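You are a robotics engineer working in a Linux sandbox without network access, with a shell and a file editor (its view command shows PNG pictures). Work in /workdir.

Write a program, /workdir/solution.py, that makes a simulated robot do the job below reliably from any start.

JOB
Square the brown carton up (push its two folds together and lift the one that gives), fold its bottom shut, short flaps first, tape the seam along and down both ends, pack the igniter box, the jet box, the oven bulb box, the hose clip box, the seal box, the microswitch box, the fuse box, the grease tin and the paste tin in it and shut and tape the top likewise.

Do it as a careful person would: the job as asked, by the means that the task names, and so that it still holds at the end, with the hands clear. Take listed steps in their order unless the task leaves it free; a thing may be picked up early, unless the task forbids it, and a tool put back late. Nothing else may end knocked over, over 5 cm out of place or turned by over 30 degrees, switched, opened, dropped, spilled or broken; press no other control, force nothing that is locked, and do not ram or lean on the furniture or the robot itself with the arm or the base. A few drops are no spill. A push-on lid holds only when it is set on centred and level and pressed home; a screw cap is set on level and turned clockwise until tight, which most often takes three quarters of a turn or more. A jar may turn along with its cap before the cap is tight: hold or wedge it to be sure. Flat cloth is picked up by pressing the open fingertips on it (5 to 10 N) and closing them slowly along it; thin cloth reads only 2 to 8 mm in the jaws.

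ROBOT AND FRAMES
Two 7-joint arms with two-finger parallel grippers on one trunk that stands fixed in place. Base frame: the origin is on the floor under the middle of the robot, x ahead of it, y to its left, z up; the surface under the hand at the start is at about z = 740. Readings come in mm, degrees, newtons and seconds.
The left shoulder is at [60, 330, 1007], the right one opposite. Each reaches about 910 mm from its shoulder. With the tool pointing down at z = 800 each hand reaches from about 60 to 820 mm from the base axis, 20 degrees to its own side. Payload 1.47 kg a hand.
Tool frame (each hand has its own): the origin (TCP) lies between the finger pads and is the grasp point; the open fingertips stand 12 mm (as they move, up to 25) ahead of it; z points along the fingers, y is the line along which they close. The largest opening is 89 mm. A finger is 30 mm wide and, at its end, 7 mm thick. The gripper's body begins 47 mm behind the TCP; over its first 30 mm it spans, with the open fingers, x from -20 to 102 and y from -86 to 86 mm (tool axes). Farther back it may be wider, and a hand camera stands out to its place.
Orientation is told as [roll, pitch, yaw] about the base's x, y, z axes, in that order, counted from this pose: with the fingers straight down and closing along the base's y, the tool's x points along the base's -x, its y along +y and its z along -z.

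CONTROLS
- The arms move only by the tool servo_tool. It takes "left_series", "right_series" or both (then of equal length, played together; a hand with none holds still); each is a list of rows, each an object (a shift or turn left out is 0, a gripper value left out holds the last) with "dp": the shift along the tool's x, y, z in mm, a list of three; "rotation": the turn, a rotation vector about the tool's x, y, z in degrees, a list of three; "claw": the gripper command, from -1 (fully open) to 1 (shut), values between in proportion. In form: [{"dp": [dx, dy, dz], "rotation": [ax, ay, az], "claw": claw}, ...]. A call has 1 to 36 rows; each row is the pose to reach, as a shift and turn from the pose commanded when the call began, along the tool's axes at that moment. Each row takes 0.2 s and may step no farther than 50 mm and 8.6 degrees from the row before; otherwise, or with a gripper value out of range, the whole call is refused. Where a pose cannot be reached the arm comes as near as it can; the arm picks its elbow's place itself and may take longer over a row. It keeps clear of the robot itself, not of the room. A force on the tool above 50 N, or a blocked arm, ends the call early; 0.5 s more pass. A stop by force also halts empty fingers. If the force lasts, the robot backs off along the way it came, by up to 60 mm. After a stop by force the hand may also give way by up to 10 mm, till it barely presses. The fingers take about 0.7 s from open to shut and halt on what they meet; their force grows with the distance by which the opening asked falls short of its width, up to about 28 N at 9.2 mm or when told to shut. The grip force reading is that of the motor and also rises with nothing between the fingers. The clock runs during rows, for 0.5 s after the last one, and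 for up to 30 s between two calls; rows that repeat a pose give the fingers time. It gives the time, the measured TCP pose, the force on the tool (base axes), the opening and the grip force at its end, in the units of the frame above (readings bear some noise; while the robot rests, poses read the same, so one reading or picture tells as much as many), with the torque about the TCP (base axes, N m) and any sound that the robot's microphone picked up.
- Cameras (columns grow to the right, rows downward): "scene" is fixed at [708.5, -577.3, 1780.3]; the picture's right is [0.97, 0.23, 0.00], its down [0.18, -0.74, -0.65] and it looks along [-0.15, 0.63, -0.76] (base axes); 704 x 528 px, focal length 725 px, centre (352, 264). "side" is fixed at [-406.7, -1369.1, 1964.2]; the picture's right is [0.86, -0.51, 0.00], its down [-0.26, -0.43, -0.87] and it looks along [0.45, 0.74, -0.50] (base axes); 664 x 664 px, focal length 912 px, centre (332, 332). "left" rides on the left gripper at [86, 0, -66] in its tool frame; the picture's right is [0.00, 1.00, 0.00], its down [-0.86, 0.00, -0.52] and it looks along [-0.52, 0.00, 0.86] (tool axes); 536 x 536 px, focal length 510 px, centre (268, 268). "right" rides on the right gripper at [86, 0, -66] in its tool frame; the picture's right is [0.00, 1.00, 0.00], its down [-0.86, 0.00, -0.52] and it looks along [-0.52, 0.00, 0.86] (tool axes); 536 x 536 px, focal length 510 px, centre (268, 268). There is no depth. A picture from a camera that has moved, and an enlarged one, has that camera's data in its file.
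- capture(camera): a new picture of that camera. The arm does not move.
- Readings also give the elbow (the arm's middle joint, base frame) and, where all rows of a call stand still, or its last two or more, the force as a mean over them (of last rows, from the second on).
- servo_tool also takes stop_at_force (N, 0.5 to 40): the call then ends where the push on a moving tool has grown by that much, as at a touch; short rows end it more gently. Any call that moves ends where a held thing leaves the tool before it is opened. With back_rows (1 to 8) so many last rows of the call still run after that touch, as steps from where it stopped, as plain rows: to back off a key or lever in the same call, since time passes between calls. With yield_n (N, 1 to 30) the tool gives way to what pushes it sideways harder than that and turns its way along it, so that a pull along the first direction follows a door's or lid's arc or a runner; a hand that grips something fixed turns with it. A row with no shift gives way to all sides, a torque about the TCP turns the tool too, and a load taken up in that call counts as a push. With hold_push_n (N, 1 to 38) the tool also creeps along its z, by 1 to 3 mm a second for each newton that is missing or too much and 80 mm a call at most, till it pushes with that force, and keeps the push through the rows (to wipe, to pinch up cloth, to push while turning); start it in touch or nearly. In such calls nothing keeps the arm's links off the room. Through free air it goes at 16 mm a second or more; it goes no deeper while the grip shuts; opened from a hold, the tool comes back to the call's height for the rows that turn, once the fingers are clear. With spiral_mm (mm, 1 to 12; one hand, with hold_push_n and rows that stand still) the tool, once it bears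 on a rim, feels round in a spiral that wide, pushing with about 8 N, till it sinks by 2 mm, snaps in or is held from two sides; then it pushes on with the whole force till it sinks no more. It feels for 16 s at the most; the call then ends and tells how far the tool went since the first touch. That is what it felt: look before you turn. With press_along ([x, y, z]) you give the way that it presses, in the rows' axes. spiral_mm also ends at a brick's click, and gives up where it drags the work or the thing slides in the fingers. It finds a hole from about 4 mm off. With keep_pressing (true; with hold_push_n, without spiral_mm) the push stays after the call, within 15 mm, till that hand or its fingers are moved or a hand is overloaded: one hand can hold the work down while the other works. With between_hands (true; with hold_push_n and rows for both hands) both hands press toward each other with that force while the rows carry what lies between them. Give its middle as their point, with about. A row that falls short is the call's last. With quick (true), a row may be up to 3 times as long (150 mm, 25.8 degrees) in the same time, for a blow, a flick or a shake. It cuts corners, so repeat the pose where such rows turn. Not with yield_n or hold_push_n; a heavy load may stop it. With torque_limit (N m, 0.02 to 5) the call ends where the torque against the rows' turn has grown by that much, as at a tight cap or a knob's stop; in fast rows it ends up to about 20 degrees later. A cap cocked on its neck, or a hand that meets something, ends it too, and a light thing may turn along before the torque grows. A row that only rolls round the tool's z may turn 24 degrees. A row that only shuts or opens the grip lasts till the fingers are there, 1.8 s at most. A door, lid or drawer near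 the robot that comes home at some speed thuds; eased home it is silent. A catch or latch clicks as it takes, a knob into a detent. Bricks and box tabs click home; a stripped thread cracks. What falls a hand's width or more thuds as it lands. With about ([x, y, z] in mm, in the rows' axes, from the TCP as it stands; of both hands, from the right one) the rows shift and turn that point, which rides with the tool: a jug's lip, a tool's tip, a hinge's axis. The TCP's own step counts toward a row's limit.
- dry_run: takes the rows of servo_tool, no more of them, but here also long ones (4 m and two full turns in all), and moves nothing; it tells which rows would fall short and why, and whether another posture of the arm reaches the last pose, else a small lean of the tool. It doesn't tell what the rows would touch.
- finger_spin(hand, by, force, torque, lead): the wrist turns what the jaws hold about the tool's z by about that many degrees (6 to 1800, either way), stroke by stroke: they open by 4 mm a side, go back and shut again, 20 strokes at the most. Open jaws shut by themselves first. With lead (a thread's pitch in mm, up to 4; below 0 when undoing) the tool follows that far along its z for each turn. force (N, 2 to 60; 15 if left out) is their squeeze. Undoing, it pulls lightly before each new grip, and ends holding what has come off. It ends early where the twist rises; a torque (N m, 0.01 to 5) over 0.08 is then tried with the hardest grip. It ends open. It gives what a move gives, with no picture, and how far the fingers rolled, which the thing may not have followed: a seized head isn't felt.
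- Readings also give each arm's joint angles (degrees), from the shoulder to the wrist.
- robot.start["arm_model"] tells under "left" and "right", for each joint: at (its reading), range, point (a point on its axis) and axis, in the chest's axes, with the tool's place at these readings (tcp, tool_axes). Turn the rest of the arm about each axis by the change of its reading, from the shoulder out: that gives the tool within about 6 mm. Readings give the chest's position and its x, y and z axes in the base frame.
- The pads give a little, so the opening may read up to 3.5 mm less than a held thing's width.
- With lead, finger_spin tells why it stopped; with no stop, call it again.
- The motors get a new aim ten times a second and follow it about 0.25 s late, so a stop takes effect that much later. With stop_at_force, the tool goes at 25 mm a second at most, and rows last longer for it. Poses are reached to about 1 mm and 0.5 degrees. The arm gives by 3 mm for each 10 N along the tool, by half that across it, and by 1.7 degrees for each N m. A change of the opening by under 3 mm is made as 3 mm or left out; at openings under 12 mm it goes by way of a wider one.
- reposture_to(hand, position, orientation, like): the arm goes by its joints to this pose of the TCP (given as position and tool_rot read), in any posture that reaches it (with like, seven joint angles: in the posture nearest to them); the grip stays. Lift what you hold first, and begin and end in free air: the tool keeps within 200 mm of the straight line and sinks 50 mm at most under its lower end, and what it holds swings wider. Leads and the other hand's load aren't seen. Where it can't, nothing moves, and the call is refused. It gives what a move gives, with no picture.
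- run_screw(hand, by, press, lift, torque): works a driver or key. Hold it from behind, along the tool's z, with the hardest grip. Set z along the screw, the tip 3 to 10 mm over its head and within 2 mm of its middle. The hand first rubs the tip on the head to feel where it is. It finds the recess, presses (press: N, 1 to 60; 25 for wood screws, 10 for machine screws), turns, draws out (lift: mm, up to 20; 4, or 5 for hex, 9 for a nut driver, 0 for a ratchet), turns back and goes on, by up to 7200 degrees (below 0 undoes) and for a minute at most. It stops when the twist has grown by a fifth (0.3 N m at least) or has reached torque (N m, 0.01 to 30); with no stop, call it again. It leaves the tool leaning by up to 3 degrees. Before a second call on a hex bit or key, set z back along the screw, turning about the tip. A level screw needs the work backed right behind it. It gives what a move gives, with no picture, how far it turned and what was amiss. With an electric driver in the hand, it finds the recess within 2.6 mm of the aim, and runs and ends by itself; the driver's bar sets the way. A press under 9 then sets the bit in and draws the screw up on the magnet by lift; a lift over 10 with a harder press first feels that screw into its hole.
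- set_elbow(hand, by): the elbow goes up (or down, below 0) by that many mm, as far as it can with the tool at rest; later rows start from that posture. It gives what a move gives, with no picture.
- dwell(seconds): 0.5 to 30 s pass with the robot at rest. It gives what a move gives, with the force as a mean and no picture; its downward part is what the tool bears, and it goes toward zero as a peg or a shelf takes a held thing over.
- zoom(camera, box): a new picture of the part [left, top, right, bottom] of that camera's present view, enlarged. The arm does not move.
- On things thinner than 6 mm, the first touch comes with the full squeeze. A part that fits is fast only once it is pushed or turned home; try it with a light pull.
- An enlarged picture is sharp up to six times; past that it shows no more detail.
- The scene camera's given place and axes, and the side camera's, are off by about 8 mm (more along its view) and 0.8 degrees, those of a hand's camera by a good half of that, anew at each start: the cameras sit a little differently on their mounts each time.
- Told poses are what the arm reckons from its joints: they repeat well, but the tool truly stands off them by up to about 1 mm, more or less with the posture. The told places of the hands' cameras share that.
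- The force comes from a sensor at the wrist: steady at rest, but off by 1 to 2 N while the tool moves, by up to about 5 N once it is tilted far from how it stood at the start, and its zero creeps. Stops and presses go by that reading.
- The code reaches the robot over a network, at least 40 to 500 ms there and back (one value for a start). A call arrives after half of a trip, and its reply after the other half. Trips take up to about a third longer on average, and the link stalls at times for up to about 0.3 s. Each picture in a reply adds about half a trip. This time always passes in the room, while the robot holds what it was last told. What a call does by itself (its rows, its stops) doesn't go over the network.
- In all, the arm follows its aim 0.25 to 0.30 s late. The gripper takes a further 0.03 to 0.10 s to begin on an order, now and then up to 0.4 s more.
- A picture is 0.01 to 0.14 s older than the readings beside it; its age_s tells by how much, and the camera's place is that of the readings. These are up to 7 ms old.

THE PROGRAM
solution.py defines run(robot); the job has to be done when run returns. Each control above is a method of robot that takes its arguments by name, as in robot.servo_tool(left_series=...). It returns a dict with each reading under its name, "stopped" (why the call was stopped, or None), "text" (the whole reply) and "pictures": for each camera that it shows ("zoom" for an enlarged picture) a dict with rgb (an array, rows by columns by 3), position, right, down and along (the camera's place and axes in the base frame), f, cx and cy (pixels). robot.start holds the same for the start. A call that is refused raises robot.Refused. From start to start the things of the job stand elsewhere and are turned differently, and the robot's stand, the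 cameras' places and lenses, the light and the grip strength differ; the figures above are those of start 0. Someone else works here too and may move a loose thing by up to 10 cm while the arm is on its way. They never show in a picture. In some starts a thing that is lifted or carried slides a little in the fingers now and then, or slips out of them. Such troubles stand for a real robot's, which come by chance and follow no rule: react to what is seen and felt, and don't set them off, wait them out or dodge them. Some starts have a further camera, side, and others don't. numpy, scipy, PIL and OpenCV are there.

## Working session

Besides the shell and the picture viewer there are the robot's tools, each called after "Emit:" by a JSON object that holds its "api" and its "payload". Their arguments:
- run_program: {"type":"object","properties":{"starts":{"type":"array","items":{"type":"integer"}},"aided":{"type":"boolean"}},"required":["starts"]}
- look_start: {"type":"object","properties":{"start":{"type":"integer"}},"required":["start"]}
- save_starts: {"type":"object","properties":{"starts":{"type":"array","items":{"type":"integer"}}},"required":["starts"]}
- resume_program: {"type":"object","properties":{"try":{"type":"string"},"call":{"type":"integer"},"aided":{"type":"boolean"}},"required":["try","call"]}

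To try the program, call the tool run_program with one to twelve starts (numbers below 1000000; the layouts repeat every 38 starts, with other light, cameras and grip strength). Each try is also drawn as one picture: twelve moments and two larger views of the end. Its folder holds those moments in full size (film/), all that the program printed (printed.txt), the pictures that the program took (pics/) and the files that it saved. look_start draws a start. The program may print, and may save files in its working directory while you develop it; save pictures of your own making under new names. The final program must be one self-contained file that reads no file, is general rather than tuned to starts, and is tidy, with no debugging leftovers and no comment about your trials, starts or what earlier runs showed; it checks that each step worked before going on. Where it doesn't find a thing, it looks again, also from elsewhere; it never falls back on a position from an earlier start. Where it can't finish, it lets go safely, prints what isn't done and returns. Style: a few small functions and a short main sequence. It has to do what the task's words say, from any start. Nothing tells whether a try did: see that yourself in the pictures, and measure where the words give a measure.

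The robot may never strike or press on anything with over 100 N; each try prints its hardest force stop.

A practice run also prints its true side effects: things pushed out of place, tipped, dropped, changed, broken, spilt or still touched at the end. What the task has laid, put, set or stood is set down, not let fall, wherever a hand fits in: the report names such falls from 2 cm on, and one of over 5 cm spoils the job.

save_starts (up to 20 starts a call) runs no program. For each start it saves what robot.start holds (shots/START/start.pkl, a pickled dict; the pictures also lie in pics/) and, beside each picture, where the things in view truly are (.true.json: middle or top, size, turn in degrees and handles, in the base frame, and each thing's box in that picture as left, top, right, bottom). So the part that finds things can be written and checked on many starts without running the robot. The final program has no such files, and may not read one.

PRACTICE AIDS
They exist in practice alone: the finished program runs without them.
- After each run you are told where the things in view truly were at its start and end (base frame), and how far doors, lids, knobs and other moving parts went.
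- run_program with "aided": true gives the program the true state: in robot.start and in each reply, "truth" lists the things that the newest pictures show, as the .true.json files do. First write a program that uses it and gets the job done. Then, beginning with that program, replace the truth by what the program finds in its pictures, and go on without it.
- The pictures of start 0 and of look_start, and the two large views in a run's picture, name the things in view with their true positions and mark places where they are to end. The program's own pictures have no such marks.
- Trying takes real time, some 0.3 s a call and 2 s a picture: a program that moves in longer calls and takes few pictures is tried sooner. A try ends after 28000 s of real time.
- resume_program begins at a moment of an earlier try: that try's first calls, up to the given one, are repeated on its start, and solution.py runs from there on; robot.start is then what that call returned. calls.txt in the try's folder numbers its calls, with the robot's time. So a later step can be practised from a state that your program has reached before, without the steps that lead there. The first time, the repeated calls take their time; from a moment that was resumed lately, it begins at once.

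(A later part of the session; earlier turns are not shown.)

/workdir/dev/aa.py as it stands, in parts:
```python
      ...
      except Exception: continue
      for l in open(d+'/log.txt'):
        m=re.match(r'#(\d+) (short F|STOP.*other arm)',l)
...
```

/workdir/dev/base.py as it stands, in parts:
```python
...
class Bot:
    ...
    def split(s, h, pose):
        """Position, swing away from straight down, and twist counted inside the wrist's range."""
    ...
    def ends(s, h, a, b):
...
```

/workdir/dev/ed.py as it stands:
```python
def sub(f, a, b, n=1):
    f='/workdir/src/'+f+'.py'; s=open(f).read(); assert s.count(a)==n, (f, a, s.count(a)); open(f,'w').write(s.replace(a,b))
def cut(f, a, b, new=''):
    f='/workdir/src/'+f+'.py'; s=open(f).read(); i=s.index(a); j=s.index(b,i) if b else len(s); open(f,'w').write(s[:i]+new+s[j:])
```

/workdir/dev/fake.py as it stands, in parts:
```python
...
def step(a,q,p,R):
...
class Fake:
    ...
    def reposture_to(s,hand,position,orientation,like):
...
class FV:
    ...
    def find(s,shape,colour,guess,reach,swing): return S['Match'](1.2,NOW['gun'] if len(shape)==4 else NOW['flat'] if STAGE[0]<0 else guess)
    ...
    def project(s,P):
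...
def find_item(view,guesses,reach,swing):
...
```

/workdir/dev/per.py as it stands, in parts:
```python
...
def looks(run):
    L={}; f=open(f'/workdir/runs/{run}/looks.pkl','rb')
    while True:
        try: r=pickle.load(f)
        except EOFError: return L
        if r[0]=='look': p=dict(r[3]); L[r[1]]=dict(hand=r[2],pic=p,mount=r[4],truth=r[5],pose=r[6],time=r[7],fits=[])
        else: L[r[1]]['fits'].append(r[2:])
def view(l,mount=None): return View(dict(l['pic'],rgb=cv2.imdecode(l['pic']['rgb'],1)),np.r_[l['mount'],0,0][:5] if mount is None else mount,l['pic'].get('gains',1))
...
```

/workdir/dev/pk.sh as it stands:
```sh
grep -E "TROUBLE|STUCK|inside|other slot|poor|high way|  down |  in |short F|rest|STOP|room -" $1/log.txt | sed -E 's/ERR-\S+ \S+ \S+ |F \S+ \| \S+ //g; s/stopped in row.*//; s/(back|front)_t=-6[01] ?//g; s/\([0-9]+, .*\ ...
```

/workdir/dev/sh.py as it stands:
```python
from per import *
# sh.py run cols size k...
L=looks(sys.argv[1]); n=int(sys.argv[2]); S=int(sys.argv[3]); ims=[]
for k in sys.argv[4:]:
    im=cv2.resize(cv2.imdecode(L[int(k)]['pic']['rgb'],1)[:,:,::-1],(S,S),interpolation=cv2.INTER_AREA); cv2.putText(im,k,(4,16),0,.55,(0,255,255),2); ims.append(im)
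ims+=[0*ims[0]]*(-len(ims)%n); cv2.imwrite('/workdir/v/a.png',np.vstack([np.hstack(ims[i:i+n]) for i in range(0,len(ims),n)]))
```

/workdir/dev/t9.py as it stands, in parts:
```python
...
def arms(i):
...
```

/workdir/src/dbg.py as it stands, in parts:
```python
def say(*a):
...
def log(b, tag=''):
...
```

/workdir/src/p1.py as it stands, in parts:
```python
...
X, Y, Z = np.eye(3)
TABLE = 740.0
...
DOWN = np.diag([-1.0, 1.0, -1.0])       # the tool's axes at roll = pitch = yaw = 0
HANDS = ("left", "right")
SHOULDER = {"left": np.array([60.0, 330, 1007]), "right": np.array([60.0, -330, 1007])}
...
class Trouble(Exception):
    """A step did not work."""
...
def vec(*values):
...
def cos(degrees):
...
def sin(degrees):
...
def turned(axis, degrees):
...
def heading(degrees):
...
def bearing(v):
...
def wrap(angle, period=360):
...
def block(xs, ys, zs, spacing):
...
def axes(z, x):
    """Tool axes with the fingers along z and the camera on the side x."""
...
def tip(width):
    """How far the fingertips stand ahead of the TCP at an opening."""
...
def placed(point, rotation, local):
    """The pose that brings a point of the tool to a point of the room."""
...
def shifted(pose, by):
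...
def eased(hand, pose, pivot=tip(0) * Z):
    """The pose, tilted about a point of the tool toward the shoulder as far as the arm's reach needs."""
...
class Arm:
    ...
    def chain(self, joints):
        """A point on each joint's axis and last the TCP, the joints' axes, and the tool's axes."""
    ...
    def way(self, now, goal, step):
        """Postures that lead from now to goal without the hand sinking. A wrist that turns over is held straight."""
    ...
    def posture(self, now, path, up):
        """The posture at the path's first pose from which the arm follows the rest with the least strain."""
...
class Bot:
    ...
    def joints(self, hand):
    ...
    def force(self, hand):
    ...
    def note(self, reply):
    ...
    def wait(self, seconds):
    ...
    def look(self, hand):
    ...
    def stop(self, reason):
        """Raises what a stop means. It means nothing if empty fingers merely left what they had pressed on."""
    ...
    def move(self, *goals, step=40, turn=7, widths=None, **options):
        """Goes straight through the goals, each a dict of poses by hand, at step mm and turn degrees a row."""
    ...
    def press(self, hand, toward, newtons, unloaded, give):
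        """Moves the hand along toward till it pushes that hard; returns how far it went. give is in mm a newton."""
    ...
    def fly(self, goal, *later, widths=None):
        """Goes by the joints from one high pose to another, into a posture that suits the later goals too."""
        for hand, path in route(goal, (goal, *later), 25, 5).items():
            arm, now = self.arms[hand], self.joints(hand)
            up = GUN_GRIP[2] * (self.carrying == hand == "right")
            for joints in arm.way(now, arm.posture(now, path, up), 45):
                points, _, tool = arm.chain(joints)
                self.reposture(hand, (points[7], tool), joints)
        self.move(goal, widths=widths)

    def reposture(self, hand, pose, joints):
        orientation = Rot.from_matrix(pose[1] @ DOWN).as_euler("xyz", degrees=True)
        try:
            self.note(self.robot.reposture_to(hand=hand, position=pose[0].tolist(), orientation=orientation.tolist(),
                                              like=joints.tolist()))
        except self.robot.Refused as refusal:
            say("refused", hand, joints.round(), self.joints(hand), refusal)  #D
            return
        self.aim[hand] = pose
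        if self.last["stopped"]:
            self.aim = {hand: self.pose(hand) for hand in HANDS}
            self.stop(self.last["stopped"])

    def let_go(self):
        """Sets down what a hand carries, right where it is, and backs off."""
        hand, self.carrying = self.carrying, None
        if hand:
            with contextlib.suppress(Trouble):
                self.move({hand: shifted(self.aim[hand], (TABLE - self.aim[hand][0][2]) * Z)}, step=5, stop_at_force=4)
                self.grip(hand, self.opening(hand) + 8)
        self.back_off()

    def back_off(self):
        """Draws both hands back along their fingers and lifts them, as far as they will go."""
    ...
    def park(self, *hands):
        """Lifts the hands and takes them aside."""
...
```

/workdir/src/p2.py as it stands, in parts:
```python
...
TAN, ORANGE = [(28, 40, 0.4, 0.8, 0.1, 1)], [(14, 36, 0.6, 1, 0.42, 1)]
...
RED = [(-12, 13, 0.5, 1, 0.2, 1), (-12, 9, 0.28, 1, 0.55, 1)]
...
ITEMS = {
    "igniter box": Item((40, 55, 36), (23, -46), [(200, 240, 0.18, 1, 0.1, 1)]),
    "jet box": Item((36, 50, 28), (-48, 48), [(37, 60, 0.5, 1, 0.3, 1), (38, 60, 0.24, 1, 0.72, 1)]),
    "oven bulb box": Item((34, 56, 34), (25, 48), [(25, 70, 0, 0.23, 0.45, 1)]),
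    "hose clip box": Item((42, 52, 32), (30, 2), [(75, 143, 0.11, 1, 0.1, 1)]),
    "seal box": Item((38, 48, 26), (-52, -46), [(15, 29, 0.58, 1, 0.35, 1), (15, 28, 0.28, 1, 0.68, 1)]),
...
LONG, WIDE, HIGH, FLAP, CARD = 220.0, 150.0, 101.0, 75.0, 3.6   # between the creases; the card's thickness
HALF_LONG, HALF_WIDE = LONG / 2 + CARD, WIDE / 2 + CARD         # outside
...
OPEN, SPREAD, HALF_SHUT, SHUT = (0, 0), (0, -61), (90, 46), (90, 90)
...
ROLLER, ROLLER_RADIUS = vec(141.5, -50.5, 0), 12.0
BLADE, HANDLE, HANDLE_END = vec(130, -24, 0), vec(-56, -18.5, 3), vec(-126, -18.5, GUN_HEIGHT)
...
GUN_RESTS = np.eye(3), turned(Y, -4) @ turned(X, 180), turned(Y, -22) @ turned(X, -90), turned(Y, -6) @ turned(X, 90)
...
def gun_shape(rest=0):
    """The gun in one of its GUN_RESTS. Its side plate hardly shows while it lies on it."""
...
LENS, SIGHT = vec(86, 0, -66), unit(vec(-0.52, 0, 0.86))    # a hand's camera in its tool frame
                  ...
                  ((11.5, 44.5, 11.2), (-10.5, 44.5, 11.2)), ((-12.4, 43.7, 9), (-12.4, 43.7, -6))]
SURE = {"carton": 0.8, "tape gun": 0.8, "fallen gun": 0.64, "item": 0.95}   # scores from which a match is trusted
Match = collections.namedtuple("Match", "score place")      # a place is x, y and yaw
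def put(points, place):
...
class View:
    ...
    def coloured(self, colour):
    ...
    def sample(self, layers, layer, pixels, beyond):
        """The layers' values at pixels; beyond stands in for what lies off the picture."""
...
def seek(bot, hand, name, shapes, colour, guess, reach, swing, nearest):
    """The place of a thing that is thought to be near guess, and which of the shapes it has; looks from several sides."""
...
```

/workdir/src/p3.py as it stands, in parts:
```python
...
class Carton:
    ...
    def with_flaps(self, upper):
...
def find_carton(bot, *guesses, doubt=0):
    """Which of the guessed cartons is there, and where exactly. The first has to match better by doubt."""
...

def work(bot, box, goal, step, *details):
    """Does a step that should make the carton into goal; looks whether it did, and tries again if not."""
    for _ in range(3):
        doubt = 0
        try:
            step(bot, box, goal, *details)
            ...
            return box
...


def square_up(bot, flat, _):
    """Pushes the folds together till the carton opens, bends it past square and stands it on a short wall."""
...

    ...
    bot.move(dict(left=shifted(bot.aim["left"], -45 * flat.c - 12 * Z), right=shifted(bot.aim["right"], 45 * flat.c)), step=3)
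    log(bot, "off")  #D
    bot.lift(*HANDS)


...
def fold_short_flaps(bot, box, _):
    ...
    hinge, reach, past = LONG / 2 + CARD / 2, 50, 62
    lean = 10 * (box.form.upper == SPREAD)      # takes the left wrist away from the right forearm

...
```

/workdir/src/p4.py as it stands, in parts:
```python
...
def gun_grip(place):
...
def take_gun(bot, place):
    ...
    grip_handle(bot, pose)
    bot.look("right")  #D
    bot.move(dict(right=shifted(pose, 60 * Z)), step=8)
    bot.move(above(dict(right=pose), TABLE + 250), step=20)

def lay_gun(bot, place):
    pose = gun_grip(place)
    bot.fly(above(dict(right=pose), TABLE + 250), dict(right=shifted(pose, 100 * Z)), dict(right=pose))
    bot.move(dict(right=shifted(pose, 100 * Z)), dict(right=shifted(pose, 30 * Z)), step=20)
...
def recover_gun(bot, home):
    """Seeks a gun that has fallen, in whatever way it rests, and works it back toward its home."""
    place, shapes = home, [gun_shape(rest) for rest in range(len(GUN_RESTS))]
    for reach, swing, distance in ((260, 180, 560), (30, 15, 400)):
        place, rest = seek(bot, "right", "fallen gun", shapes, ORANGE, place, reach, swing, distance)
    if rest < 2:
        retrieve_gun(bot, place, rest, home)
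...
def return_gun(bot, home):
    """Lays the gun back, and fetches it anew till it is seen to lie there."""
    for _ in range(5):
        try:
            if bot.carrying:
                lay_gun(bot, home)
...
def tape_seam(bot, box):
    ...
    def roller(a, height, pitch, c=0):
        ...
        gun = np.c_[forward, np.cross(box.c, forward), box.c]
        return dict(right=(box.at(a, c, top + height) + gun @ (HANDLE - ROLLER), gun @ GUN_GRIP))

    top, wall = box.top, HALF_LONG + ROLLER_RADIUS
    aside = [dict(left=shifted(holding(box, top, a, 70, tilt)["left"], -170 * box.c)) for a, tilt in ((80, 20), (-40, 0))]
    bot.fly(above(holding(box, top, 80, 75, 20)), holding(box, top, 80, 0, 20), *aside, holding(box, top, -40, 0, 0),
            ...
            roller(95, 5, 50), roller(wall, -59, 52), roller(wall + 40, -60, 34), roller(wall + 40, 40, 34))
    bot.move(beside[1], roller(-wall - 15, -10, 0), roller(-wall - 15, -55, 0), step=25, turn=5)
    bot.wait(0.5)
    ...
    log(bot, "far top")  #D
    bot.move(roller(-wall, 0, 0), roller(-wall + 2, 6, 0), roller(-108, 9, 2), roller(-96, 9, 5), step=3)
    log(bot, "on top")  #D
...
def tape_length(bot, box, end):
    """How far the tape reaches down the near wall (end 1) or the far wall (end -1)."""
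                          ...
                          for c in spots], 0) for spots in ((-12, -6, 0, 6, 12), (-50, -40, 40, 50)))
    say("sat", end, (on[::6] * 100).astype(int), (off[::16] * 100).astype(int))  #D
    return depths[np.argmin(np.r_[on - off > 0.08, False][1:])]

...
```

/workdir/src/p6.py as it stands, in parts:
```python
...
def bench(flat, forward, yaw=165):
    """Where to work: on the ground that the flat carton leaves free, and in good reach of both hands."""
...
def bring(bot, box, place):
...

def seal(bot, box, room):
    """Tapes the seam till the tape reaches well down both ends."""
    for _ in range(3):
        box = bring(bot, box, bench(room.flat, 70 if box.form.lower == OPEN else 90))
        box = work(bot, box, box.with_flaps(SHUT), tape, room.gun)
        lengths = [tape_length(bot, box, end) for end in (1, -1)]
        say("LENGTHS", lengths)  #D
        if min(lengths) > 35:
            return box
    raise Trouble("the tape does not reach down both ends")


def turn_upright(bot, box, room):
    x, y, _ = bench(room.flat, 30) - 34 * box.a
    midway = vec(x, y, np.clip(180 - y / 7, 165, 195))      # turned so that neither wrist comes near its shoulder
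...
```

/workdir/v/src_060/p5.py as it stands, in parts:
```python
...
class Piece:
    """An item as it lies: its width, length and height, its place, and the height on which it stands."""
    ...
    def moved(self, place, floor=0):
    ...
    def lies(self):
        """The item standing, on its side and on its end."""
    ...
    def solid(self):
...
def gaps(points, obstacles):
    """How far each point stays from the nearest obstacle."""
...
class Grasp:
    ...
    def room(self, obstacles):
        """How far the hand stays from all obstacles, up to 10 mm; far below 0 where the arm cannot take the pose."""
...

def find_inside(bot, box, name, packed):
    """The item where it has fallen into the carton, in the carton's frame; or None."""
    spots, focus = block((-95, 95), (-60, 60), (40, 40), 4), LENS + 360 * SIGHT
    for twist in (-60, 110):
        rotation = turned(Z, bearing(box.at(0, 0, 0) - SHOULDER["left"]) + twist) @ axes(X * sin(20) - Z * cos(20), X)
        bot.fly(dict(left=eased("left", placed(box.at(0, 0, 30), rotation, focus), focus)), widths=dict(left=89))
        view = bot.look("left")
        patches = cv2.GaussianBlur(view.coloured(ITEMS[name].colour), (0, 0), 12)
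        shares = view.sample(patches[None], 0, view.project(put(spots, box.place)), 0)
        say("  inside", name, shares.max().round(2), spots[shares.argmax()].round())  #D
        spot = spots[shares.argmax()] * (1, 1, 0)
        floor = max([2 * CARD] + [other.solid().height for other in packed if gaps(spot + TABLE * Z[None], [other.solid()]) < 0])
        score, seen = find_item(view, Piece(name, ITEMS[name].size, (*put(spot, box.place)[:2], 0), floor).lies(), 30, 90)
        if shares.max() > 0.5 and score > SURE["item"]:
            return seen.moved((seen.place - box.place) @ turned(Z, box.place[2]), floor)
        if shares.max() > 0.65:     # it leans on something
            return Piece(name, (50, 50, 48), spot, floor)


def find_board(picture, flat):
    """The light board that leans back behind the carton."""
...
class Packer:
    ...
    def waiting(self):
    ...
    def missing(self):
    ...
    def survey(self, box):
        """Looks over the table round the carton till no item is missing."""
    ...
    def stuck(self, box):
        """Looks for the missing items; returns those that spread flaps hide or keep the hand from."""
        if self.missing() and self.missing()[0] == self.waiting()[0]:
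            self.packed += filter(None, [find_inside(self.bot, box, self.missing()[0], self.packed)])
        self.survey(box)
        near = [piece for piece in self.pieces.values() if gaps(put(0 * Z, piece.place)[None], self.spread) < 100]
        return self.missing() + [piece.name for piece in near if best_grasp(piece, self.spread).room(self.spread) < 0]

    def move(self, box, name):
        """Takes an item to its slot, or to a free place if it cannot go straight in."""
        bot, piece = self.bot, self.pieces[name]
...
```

```bash
cd /workdir/dev && cat > g5.py <<'E'
from per import *
import glob,os,re
GUN_GRIP = axes(X * sin(46) - Z * cos(46), X)
def slide(view,pose):
    position, rotation = pose
    ahead = np.arange(-5, 70, 0.5)
    lines = [position + (ahead[:, None] * X + vec(0, y, 11)) @ GUN_GRIP @ rotation.T for y in (-6, 0, 6)]
    red = view.sample(view.coloured(RED)[None], 0, view.project(np.array(lines)), 0).mean(0)
    return ahead[np.argmax(np.cumsum(red - 0.5))]-22
for d in sorted(glob.glob('/workdir/runs/06[45]*')+glob.glob('/workdir/runs/057*')):
    L=looks(os.path.basename(d)); log=open(d+'/log.txt').read(); out=''
    ev=[(int(m[1]),m[2],m[3]) for m in re.finditer(r'^#(\d+) (gun|free|off|deep) (real \S+|\S+ \S+)',log,re.M)]
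    for t,k,x in ev:
        if k=='deep': out+=f'({x[5:]}) '; continue
        c=[l for l in L.values() if l['hand']=='right' and abs(l['time']-t)<1.6 and not l['fits']]
        if c: out+=(f'| g{x.split()[1]} ' if k=='gun' else '')+f'{slide(view(c[0]),c[0]["pose"]):.1f} '
    print(d[14:].replace('start',''),out)
E
python3 g5.py | cut -c1-170
```

```text
057_11 | g20.9 9.5 9.5 (116.9) 9.0 | g21.4 10.0 14.5 (116.0) 15.0 
057_13 | g25.1 10.0 9.5 (120.9) 10.5 | g24.8 11.0 | g25.3 10.0 | g25.0 10.0 
057_18 | g25.8 9.0 9.0 (122.8) 9.0 
057_27 | g25.1 8.5 8.5 (116.5) 9.0 | g25.5 8.0 8.5 (113.1) 8.0 
057_33 | g27.5 9.5 9.5 (118.2) 9.5 | g28.2 9.5 | g27.6 10.0 
057_37 | g27.6 11.0 10.0 (124.8) 10.5 | g28.1 9.5 9.0 (120.8) 10.0 
057_6 
057_8 | g28.4 9.0 9.5 (126.2) 9.0 | g27.8 9.5 | g27.7 9.5 | g28.0 9.5 | g28.0 9.0 
064_44 | g28.3 8.0 | g28.1 8.5 | g27.4 8.5 9.0 (122.1) 9.5 
064_46 | g28.0 8.0 | g27.9 9.0 | g27.8 8.0 8.5 (120.6) 8.5 | g28.4 8.5 9.0 (117.6) 9.5 
064_51 
064_65 | g26.0 9.0 
065_14 | g27.7 9.5 8.0 (121.9) 9.0 
065_17 | g28.2 9.5 9.0 (120.8) 10.0 | g28.1 10.0 9.5 (120.3) 9.5 
065_2 | g27.8 7.0 7.0 (115.6) 7.0 
065_23 | g24.1 8.5 17.0 (124.5) 16.5 | g24.1 8.0 6.5 (116.9) 7.0 | g24.3 7.0 8.5 (118.7) 8.5 
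065_28 | g27.8 8.0 9.0 (121.4) 9.0 | g28.2 8.5 7.5 (117.6) 8.5 | g27.7 8.5 | g28.3 8.0 
065_30 | g21.5 9.5 47.5 
065_34 | g28.2 10.5 10.0 (121.9) 10.5 | g28.0 9.5 9.0 (117.8) 10.0 
065_4 | g22.9 9.0 10.0 (123.3) 9.5 | g23.2 8.5 | g22.8 9.0 | g23.1 8.5 
```

```bash
cd /workdir/dev && python3 sh.py 065_start30 4 270 26 28 29 30 && python3 - <<'E'
from per import *
for r,ks in (('065_start30',(23,24,26,29,30,35)),('065_start2',range(20,30))):
    L=looks(r)
    for k in ks:
        if k in L and L[k]['hand']=='right':
            t=L[k]['truth'].get('red tape gun'); print(k,round(L[k]['time']),t and (t['centre'],t['yaw'],t.get('tilt')),[(f[1],round(float(f[2]),2),f[3].round()) for f in L[k]['fits']])
E
cd ..; grep -E "^#(4[0-9][0-9]|5[0-4][0-9]) " runs/065_start2/log.txt | grep -vE "press|cut|deep|SOUND" | sed -E 's/F \S+ \| \S+ //' | cut -c1-120 | head -14
```

```text
23 359 None [((0, 1), 0.68, array([ 627., -209.,   77.]))]
24 392 ([628.0, -213.0, 769.0], 74.0, 180) [((0, 1), 0.66, array([ 627., -212.,   75.]))]
26 425 ([705.0, -421.0, 790.0], 154.0, 89) [((0, 2), 0.92, array([ 715., -394.,  154.]))]
29 488 None [((0, 2), 0.68, array([ 663., -287., -105.]))]
30 522 ([764.0, -311.0, 769.0], 138.0, 0) [((0, 2), 0.71, array([ 673., -285.,  -99.]))]
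35 621 ([764.0, -311.0, 769.0], 138.0, 0) [(0, 0.82, array([ 711., -323.,   42.]))]
20 314 ([542.0, -237.0, 769.0], 0.0, 0) []
21 343 ([706.0, -82.0, 1009.0], 11.0, 90) []
22 405 ([322.0, 23.0, 1006.0], -15.0, 90) []
23 434 ([468.0, -255.0, 767.0], 39.0, 174) []
24 438 None [((0, 1), 0.8, array([ 465., -261.,   38.]))]
25 472 ([468.0, -255.0, 767.0], 38.0, 176) [((0, 1), 0.77, array([ 467., -257.,   38.]))]
26 534 ([546.0, -241.0, 769.0], 0.0, 0) []
28 554 None []
29 566 None []
#405 off  ERR-l[2, -2, 13]/1 (546, 39, 866, 165, 90)
#424 TROUBLE stopped (right hand): the held thing left the tool; the commanded pose is now the measured one  (544, 47, 8
#492 gun 21.9 28.1  (544, 47, 866, 167, 90)
#496   hang [ 357. -321.  941.] 21.9 None yaw None tilt None  (544, 47, 866, 167, 90)
#500   hang [ 514. -320. 1059.] 21.9 None yaw None tilt None  (544, 47, 866, 167, 90)
#508   hang [ 515. -320. 1060.] 21.9 None yaw None tilt None  (458, 67, 866, 132, 90)
#512   hang [ 650. -257. 1044.] 21.9 None yaw None tilt None  (458, 67, 866, 132, 90)
#514   hang [ 582. -257. 1040.] 21.9 None yaw None tilt None  ERR-r[2, 1, 17]/3 (458, 67, 866, 132, 90)
#516   hang [ 518. -258.  994.] 21.9 None yaw None tilt None  ERR-r[0, 1, 11]/2 (458, 67, 866, 132, 90)
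#518   hang [ 468. -258.  932.] 21.9 None yaw None tilt None  (458, 67, 866, 132, 90)
#521   hang [ 435. -258.  866.] 21.9 None yaw None tilt None  (458, 67, 866, 132, 90)
#523   hang [ 419. -259.  794.] 21.9 None yaw None tilt None  (458, 67, 866, 132, 90)
```

View /workdir/v/a.png

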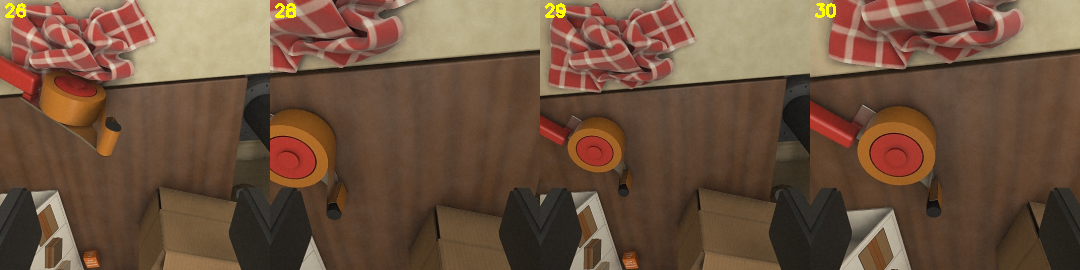

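```bash
cd /workdir && cp -r src v/src_065 && cd dev && python3 - <<'E'
from ed import *
# flights
sub('p1','''            for joints in arm.way(now, arm.posture(now, path, up), 45):
                points, _, tool = arm.chain(joints)
                self.reposture(hand, (points[7], tool), joints)
''','''            for joints in arm.way(now, arm.posture(now, path, up), 45):
                self.reposture(hand, joints)
''')
cut('p1','    def reposture(self, hand, pose, joints):','    def let_go(self):','''    def reposture(self, hand, joints, splits=3):
        """Takes the arm to a posture; where the robot finds no way there, by way of one in between."""
        points, _, tool = self.arms[hand].chain(joints)
        orientation = Rot.from_matrix(tool @ DOWN).as_euler("xyz", degrees=True)
        try:
            self.note(self.robot.reposture_to(hand=hand, position=points[7].tolist(), orientation=orientation.tolist(),
                                              like=joints.tolist()))
        except self.robot.Refused as refusal:
            say("refused", hand, joints.round(), self.joints(hand), splits)  #D
            for goal in ((self.joints(hand) + joints) / 2, joints) if splits else ():
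                self.reposture(hand, goal, splits - 1)
            return
        self.aim[hand] = points[7], tool
        if self.last["stopped"]:
            self.aim = {hand: self.pose(hand) for hand in HANDS}
            self.stop(self.last["stopped"])

''')
# work
cut('p3','def work(bot, box, goal, step, *details):','def square_up(','''def attempt(bot, box, goal, step, *details):
    """Does a step that should make the carton into goal, and looks what has become of it."""
    doubt = 0
    try:
        step(bot, box, goal, *details)
    except Trouble as trouble:
        print(f"{step.__name__}: {trouble}")
        log(bot, f"TROUBLE {trouble}")  #D
        bot.back_off()
        doubt = 1 if step is fold_short_flaps else 0.1      # to fold these twice does no harm
    bot.park("right")
    return find_carton(bot, goal, box, doubt=doubt)


def work(bot, box, goal, step, *details):
    """Attempts a step till the carton has the goal's form."""
    for _ in range(3):
        box = attempt(bot, box, goal, step, *details)
        if box.form == goal.form:
            return box
    raise Trouble("the carton did not take the form that it should have")


''')
cut('p3','    lean = 10 * (box.form.upper == SPREAD)','    arc = [','''    rotations = {"left": axes(box.c * sin(8) - Z * cos(8), turned(Z, 20) @ box.a),     # the wrists lean apart
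                 "right": axes(-box.c * sin(8) - Z * cos(8), -box.a)}

    def both(a, height):
        return {hand: eased(hand, placed(box.at(end * a, 0, box.top - 4 + height), rotations[hand], tip(0) * Z))
                for hand, end in (("left", 1), ("right", -1))}

''')
cut('p6','def seal(bot, box, room):','def turn_upright(','''def seal(bot, box, room):
    """Tapes the seam till the tape reaches well down both ends."""
    site = bench(room.flat, 70 if box.form.lower == OPEN else 90)
    for _ in range(5):
        box = bring(bot, box, site)
        box = attempt(bot, box, box.with_flaps(SHUT), tape, room.gun)
        if box.form.upper == SHUT:
            box = bring(bot, box, site)
            if all(tape_length(bot, box, end) > 35 for end in (1, -1)):
                return box
    raise Trouble("the tape does not reach along the seam and down both ends")


''')
sub('p4','''    say("sat", end, (on[::6] * 100).astype(int), (off[::16] * 100).astype(int))  #D
''','''    say("LENGTHS", depths[np.argmin(np.r_[on - off > 0.08, False][1:])], (on[::6] * 100).astype(int), (off[::16] * 100).astype(int))  #D
''')
# gun
sub('p2','"tape gun": 0.8,','"tape gun": 0.9,')
sub('p4','''def lay_gun(bot, place):
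    pose = gun_grip(place)
''','''def gun_slide(bot):
    """How far the gun has slid forward in the fingers, from where the camera sees its handle end."""
    view, (position, rotation) = bot.look("right"), bot.pose("right")
    slides = np.arange(-20, 40, 0.5)
    lines = position + np.array([[(31 + slide, y, 11) for slide in slides] for y in (-6, 0, 6)]) @ GUN_GRIP @ rotation.T
    red = view.sample(view.coloured(RED)[None], 0, view.project(lines), 0).mean(0)
    say("  slide", slides[np.argmax(np.cumsum(red - 0.5))])  #D
    return slides[np.argmax(np.cumsum(red - 0.5))]


def lay_gun(bot, place):
    pose = gun_grip(place - gun_slide(bot) * heading(place[2]))
''')
sub('p4','''    bot.look("right")  #D
    bot.move(dict(right=shifted(pose, 60 * Z)), step=8)''','''    bot.move(dict(right=shifted(pose, 60 * Z)), step=8)''')
sub('p4','''gun @ (HANDLE - ROLLER), gun @ GUN_GRIP))

    top, wall = box.top, HALF_LONG + ROLLER_RADIUS
''','''gun @ (HANDLE - slide * X - ROLLER), gun @ GUN_GRIP))

    top, wall, slide = box.top, HALF_LONG + ROLLER_RADIUS, 0
''')
cut('p4','    bot.move(beside[1], roller(-wall - 15, -10, 0), roller(-wall - 15, -55, 0), step=25, turn=5)','    bot.move(roller(-wall, 0, 0), roller(-wall + 2, 6, 0)','''    bot.move(beside[1], roller(-wall - 15, -10, 0), step=25, turn=5)
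    slide = gun_slide(bot)
    if slide > 25:
        raise Trouble("the tape gun has slid in the fingers")
    for newtons in (5.6, 6.6, 7.6):
        bot.move(roller(-wall - 15, -10, 0), roller(-wall - 15, -55, 0), step=12)
        bot.wait(0.5)
        unloaded, bot.heard = bot.force("right"), ""
        log(bot, "free")  #D
        bot.move(roller(-wall + 4, -55, 0), step=4)
        give = 4 + bot.press("right", box.a, newtons, unloaded, 1.5)
        bot.move(roller(give - wall, -8, 0), step=5)
        log(bot, "far top")  #D
        if "rip" in bot.heard:
            break
    else:
        raise Trouble("the tape does not stick to the carton")
    wall -= give
''')
sub('p4','''    log(bot, "off")  #D
    bot.look("right")  #D
''','''    log(bot, "off")  #D
''')
cut('p4','    place, shapes = home, [gun_shape(rest)','    if rest < 2:','''    rolls = [gun_shape(rest)[0].mean((0, 1)) * (1, 1, 0) for rest in range(len(GUN_RESTS))]
    place, shapes = home, [[prism - roll for prism in gun_shape(rest)] for rest, roll in enumerate(rolls)]
    for reach, colour in ((280, ORANGE), (40, ORANGE + RED)):
        place, rest = seek(bot, "right", "fallen gun", shapes, colour, place, reach, 180, 540)
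    place[:2] = put(-rolls[rest], place)[:2]
''')
sub('p4','    for _ in range(5):\n        try:\n            if bot.carrying:','    for _ in range(7):\n        try:\n            if bot.carrying:')
# packing
cut('p5','def find_inside(','def find_board(','''def find_inside(bot, box, name, packed):
    """The item where it has fallen into the carton, in the carton's frame, and whether that is sure; or None."""
    spots, focus, shares = block((-95, 95), (-60, 60), (40, 40), 4), LENS + 360 * SIGHT, []
    for twist in (-60, 110):
        rotation = turned(Z, bearing(box.at(0, 0, 0) - SHOULDER["left"]) + twist) @ axes(X * sin(20) - Z * cos(20), X)
        bot.fly(dict(left=eased("left", placed(box.at(0, 0, 30), rotation, focus), focus)), widths=dict(left=89))
        view = bot.look("left")
        patches = cv2.GaussianBlur(view.coloured(ITEMS[name].colour), (0, 0), 12)
        shares.append(view.sample(patches[None], 0, view.project(put(spots, box.place)), 0))
        say("  inside", name, shares[-1].max().round(2), spots[shares[-1].argmax()].round(), np.mean(shares, 0).max().round(2))  #D
        spot = spots[np.mean(shares, 0).argmax()] * (1, 1, 0)
        floor = max([2 * CARD] + [other.solid().height for other in packed if gaps(spot + TABLE * Z[None], [other.solid()]) < 0])
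        score, seen = find_item(view, Piece(name, ITEMS[name].size, (*put(spot, box.place)[:2], 0), floor).lies(), 30, 90)
        if shares[-1].max() > 0.5 and score > SURE["item"]:
            return seen.moved((seen.place - box.place) @ turned(Z, box.place[2]), floor), True
    return Piece(name, (50, 50, 48), spot, floor) if np.mean(shares, 0).max() > 0.45 else None, False   # it leans on something


''')
sub('p5','''        if self.missing() and self.missing()[0] == self.waiting()[0]:
            self.packed += filter(None, [find_inside(self.bot, box, self.missing()[0], self.packed)])
        self.survey(box)
''','''        if self.missing() and self.missing()[0] == self.waiting()[0]:
            inside, sure = find_inside(self.bot, box, self.missing()[0], self.packed)
            if inside and not sure:
                self.survey(box)
            if inside and inside.name in self.missing():
                self.packed.append(inside)
        self.survey(box)
''')
E
grep -h "inside" ../runs/05*/log.txt ../runs/06*/log.txt | cut -c1-60 | tr '\n' '|' | cut -c1-1500
cat > g6.py <<'E'
from per import *
import glob,os
rolls = [gun_shape(rest)[0].mean((0, 1)) * (1, 1, 0) for rest in range(4)]
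shapes = [[prism - roll for prism in gun_shape(rest)] for rest, roll in enumerate(rolls)]
done=set()
for d in sorted(glob.glob('/workdir/runs/06*')):
    if not os.path.exists(d+'/looks.pkl'): continue
    L=looks(os.path.basename(d))
    for k,l in L.items():
        f=[f for f in l['fits'] if f[0]=='fallen gun']; t=l['truth'].get('red tape gun')
        if not f or not t: continue
        key=(d[-3:],round(t['centre'][0]/8),round(t['centre'][1]/8))
        if key in done: continue
        done.add(key); v=view(l); f=f[0]; r0=f[1][1] if f[1] else 0
        guess=vec(*put(rolls[r0],f[3])[:2],0); s=''
        for col in (ORANGE,ORANGE+RED):
            m=[v.find(sh,col,guess,40,180) for sh in shapes]; b=int(np.argmax([x.score for x in m]))
            s+=f' | r{b} dyaw {wrap(m[b].place[2]-t["yaw"]):.0f} '+' '.join(f'{x.score:.2f}' for x in m)
        print(d[14:].replace('start',''),k,'tilt',t.get('tilt'),s,flush=True)
E
OMP_NUM_THREADS=1 timeout 560 python3 g6.py | cut -c1-140
```

```text
  inside igniter box 0.98 [-8. 17. 40.]|  inside igniter box 0.0 [-95. -60.  40.]|  inside igniter box 0.0 [-95. -60.  40.]|  inside igniter box 0.97 [-12.  14.  40.]|  inside oven bulb box 0.9 [  0. -48.  40.]|  inside seal box 0.0 [-95. -60.  40.]|  inside seal box 0.0 [-95. -60.  40.]|  inside microswitch box 0.85 [59.  6. 40.]|  inside grease tin 0.91 [51. 14. 40.]|  inside paste tin 0.38 [ 20. -25.  40.]|  inside paste tin 0.42 [ 63. -10.  40.]|  inside seal box 0.0 [-95. -60.  40.]|  inside seal box 0.0 [-95. -60.  40.]|  inside jet box 0.0 [-95. -60.  40.]|  inside jet box 0.0 [-95. -60.  40.]|  inside hose clip box 0.0 [-95. -60.  40.]|  inside hose clip box 0.0 [-95. -60.  40.]|  inside hose clip box 0.0 [-95. -60.  40.]|  inside hose clip box 0.0 [-95. -60.  40.]|  inside igniter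 box 0.0 [-95. -60.  40.]|  inside igniter box 0.0 [-95. -60.  40.]|  inside microswitch box 0.0 [  0. -29.  40.]|  inside microswitch box 0.01 [ -4. -37.  40.]|  inside igniter box 0.0 [-95. -60.  40.]|  inside igniter box 0.0 [-95. -60.  40.]|  inside microswitch box 0.0 [-95. -60.  40.]|  inside microswitch box 0.0 [-95. -60.  40.]|  inside paste tin 0.25 [-24.  25.  40.]|  inside paste tin 0.48 [20. 29. 40.]|  inside seal box 0.0 [-95. -60.  40.]|  inside seal box 0.0 [-95. -60.  40.]|  inside jet box 0.0 [-95. -60.  40.]|  inside jet box 0.0 [-95. -60.  40.]|  inside oven bulb box 0.31 [-28.  56.  40.]|  inside oven bulb box 0.69 [-48.  41.  40.]|
061_6 6 tilt 0  | r0 dyaw -1 0.77 0.63 0.55 0.52 | r0 dyaw -1 1.02 0.73 0.79 0.71
061_6 9 tilt 176  | r1 dyaw 0 0.53 0.78 0.67 0.55 | r1 dyaw 0 0.64 0.91 0.72 0.55
061_6 12 tilt 176  | r1 dyaw 1 0.58 0.83 0.62 0.50 | r1 dyaw 1 0.65 0.96 0.65 0.56
062_6 6 tilt 176  | r1 dyaw 1 0.52 0.79 0.68 0.54 | r1 dyaw 1 0.66 0.92 0.73 0.57
063_44 17 tilt 175  | r1 dyaw 0 0.55 0.84 0.56 0.55 | r1 dyaw 1 0.59 0.96 0.63 0.56
063_44 31 tilt 0  | r0 dyaw -1 0.74 0.56 0.57 0.49 | r0 dyaw -1 1.00 0.77 0.80 0.67
063_44 39 tilt 176  | r1 dyaw 0 0.46 0.73 0.48 0.46 | r1 dyaw 0 0.57 0.77 0.50 0.51
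063_44 48 tilt 90  | r2 dyaw -0 0.68 0.61 0.92 0.55 | r2 dyaw -0 0.69 0.64 1.09 0.75
063_44 54 tilt 60  | r2 dyaw 105 0.51 0.57 0.64 0.56 | r2 dyaw 103 0.66 0.64 0.68 0.63
063_44 57 tilt 0  | r0 dyaw -2 0.73 0.57 0.61 0.56 | r0 dyaw -2 0.98 0.66 0.74 0.63
063_51 17 tilt 176  | r1 dyaw 1 0.46 0.71 0.43 0.47 | r1 dyaw 1 0.55 0.75 0.58 0.52
063_65 17 tilt 176  | r1 dyaw 0 0.50 0.60 0.50 0.53 | r1 dyaw 0 0.56 0.63 0.60 0.57
063_65 23 tilt 176  | r1 dyaw 0 0.48 0.71 0.51 0.51 | r1 dyaw 0 0.54 0.74 0.54 0.53
064_44 17 tilt 90  | r2 dyaw 1 0.55 0.52 0.74 0.51 | r2 dyaw 1 0.57 0.52 0.76 0.63
064_44 20 tilt 0  | r0 dyaw 0 0.78 0.56 0.54 0.53 | r0 dyaw 0 1.06 0.70 0.65 0.66
064_44 28 tilt 90  | r2 dyaw 1 0.67 0.58 0.83 0.60 | r2 dyaw 1 0.73 0.78 1.02 0.89
064_44 31 tilt 0  | r0 dyaw -0 0.79 0.52 0.62 0.54 | r0 dyaw -0 1.07 0.76 0.81 0.68
064_46 17 tilt 0  | r0 dyaw -0 0.76 0.52 0.57 0.46 | r0 dyaw -0 1.04 0.71 0.76 0.70
064_46 25 tilt 90  | r0 dyaw 136 0.70 0.62 0.70 0.58 | r2 dyaw 0 0.72 0.79 0.99 0.86
064_46 28 tilt 0  | r0 dyaw -1 0.81 0.51 0.61 0.49 | r0 dyaw -1 1.08 0.81 0.81 0.68
064_65 17 tilt 90  | r2 dyaw 1 0.79 0.66 0.94 0.57 | r2 dyaw 1 0.79 0.74 1.12 0.80
064_65 20 tilt 0  | r0 dyaw -2 0.76 0.54 0.58 0.53 | r0 dyaw -2 1.03 0.79 0.88 0.71
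065_2 25 tilt 176  | r1 dyaw 1 0.49 0.78 0.58 0.51 | r1 dyaw 1 0.64 0.89 0.68 0.58
065_28 80 tilt 90  | r2 dyaw 1 0.57 0.58 0.93 0.75 | r2 dyaw 0 0.60 0.61 0.93 0.82
065_28 83 tilt 0  | r0 dyaw -0 0.78 0.47 0.57 0.50 | r0 dyaw -0 1.05 0.71 0.75 0.65
065_30 24 tilt 180  | r1 dyaw -0 0.46 0.66 0.54 0.52 | r1 dyaw -0 0.63 0.71 0.61 0.59
065_30 26 tilt 89  | r2 dyaw -0 0.81 0.81 0.92 0.70 | r2 dyaw -0 0.81 0.79 1.07 0.89
065_30 30 tilt 0  | r2 dyaw 123 0.69 0.55 0.69 0.59 | r0 dyaw 154 0.98 0.78 0.83 0.75
```

```bash
cd /workdir && ./b.sh && wc solution.py && cat b.sh && wc src/*.py && grep -n "class FV" -A25 dev/fake.py | head -60
```

```text
 1683 11197 92745 solution.py
#!/bin/bash
# b.sh [run dir, stage [end]] : dev build (resume from that run's saved state)
cd /workdir/src
python3 - "$@" > st.py <<'P'
import sys,os
a=sys.argv[1:]
print('RESUME =', open(f'../runs/{a[0]}/state{a[1]}.pkl','rb').read() if a else None)
print('STAGE, END, JOINTS, CHEAT =', (int(a[1]) if a else 0, int(a[2]) if len(a)>2 else int(os.environ.get('END',99)), os.environ.get('JOINTS'), bool(os.environ.get('CHEAT'))))
print('DROPS =', os.environ.get('DROPS','{}'))
print('GUNS =', os.environ.get('GUNS','[]'))
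P
cat p1.py p2.py p3.py p4.py p5.py p6.py dbg.py model.py m4.py st.py > ../solution.py; python3 -m py_compile ../solution.py
   93   850  6171 src/dbg.py
   17    75   635 src/m1.py
   59   328  3000 src/m2.py
   18   161  1223 src/m3.py
   10    71   709 src/m4.py
    1     3  4393 src/model.py
  398  2221 18576 src/p1.py
  267  2283 16554 src/p2.py
  226  1403 10941 src/p3.py
  249  1455 11686 src/p4.py
  323  2274 18510 src/p5.py
  112   619  5121 src/p6.py
    4    18    84 src/st.py
 1777 11761 97603 total
89:class FV:
90-    def __init__(s,bot,hand): s.pose=bot.pose(hand)
91-    def find(s,shape,colour,guess,reach,swing): return S['Match'](1.2,NOW['gun'] if len(shape)==4 else NOW['flat'] if STAGE[0]<0 else guess)
92-    centre=0
93-    def project(s,P):
94-        d=(P-s.pose[0])@s.pose[1]-S['LENS']; return 510*np.array([d[1],d@[-.857,0,-.516]])/(d@S['SIGHT'])
95-def find_item(view,guesses,reach,swing):
96-    g=guesses[0]
97-    if reach<100: return 1.2,g
98-    t=NOW['t'][g.name]; p=np.r_[t['centre'][:2],t['yaw']]
99-    return 1.2*(abs(p-g.place)[:2].max()<reach),g.moved(p)
100-_fb=S['find_board']
101-def fb(*a): x=_fb(*a); return x
102-S['find_board']=fb
103-def tl(bot,box,end,_t=S['tape_length']):
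104-    try: _t(bot,box,end)
105-    except AttributeError: pass
106-    return 50
107-S['tape_length']=tl
108-_w=S['work']
109-def wk(bot,box,goal,step,*d):
110-    if goal.form.stand!='flat' and step.__name__ in ('tumble','shift'):
111-        P=np.concatenate([S['put'](S['block']((0,1),(0,1),(0,0),.1)@np.array([p[0,1]-p[0,0],p[0,3]-p[0,0],p[1,0]-p[0,0]])+p[0,0],goal.place) for p in S['carton_shape'](goal.form)])
112-        g=S['gaps'](P,bot.robot.items*(STAGE[0]<5)+bot.robot.gun).min()
113-        if g<10: SAID.append(f'{STAGE[0]} CARTON gap {g:.0f}')
114-    return _w(bot,box,goal,step,*d)
```

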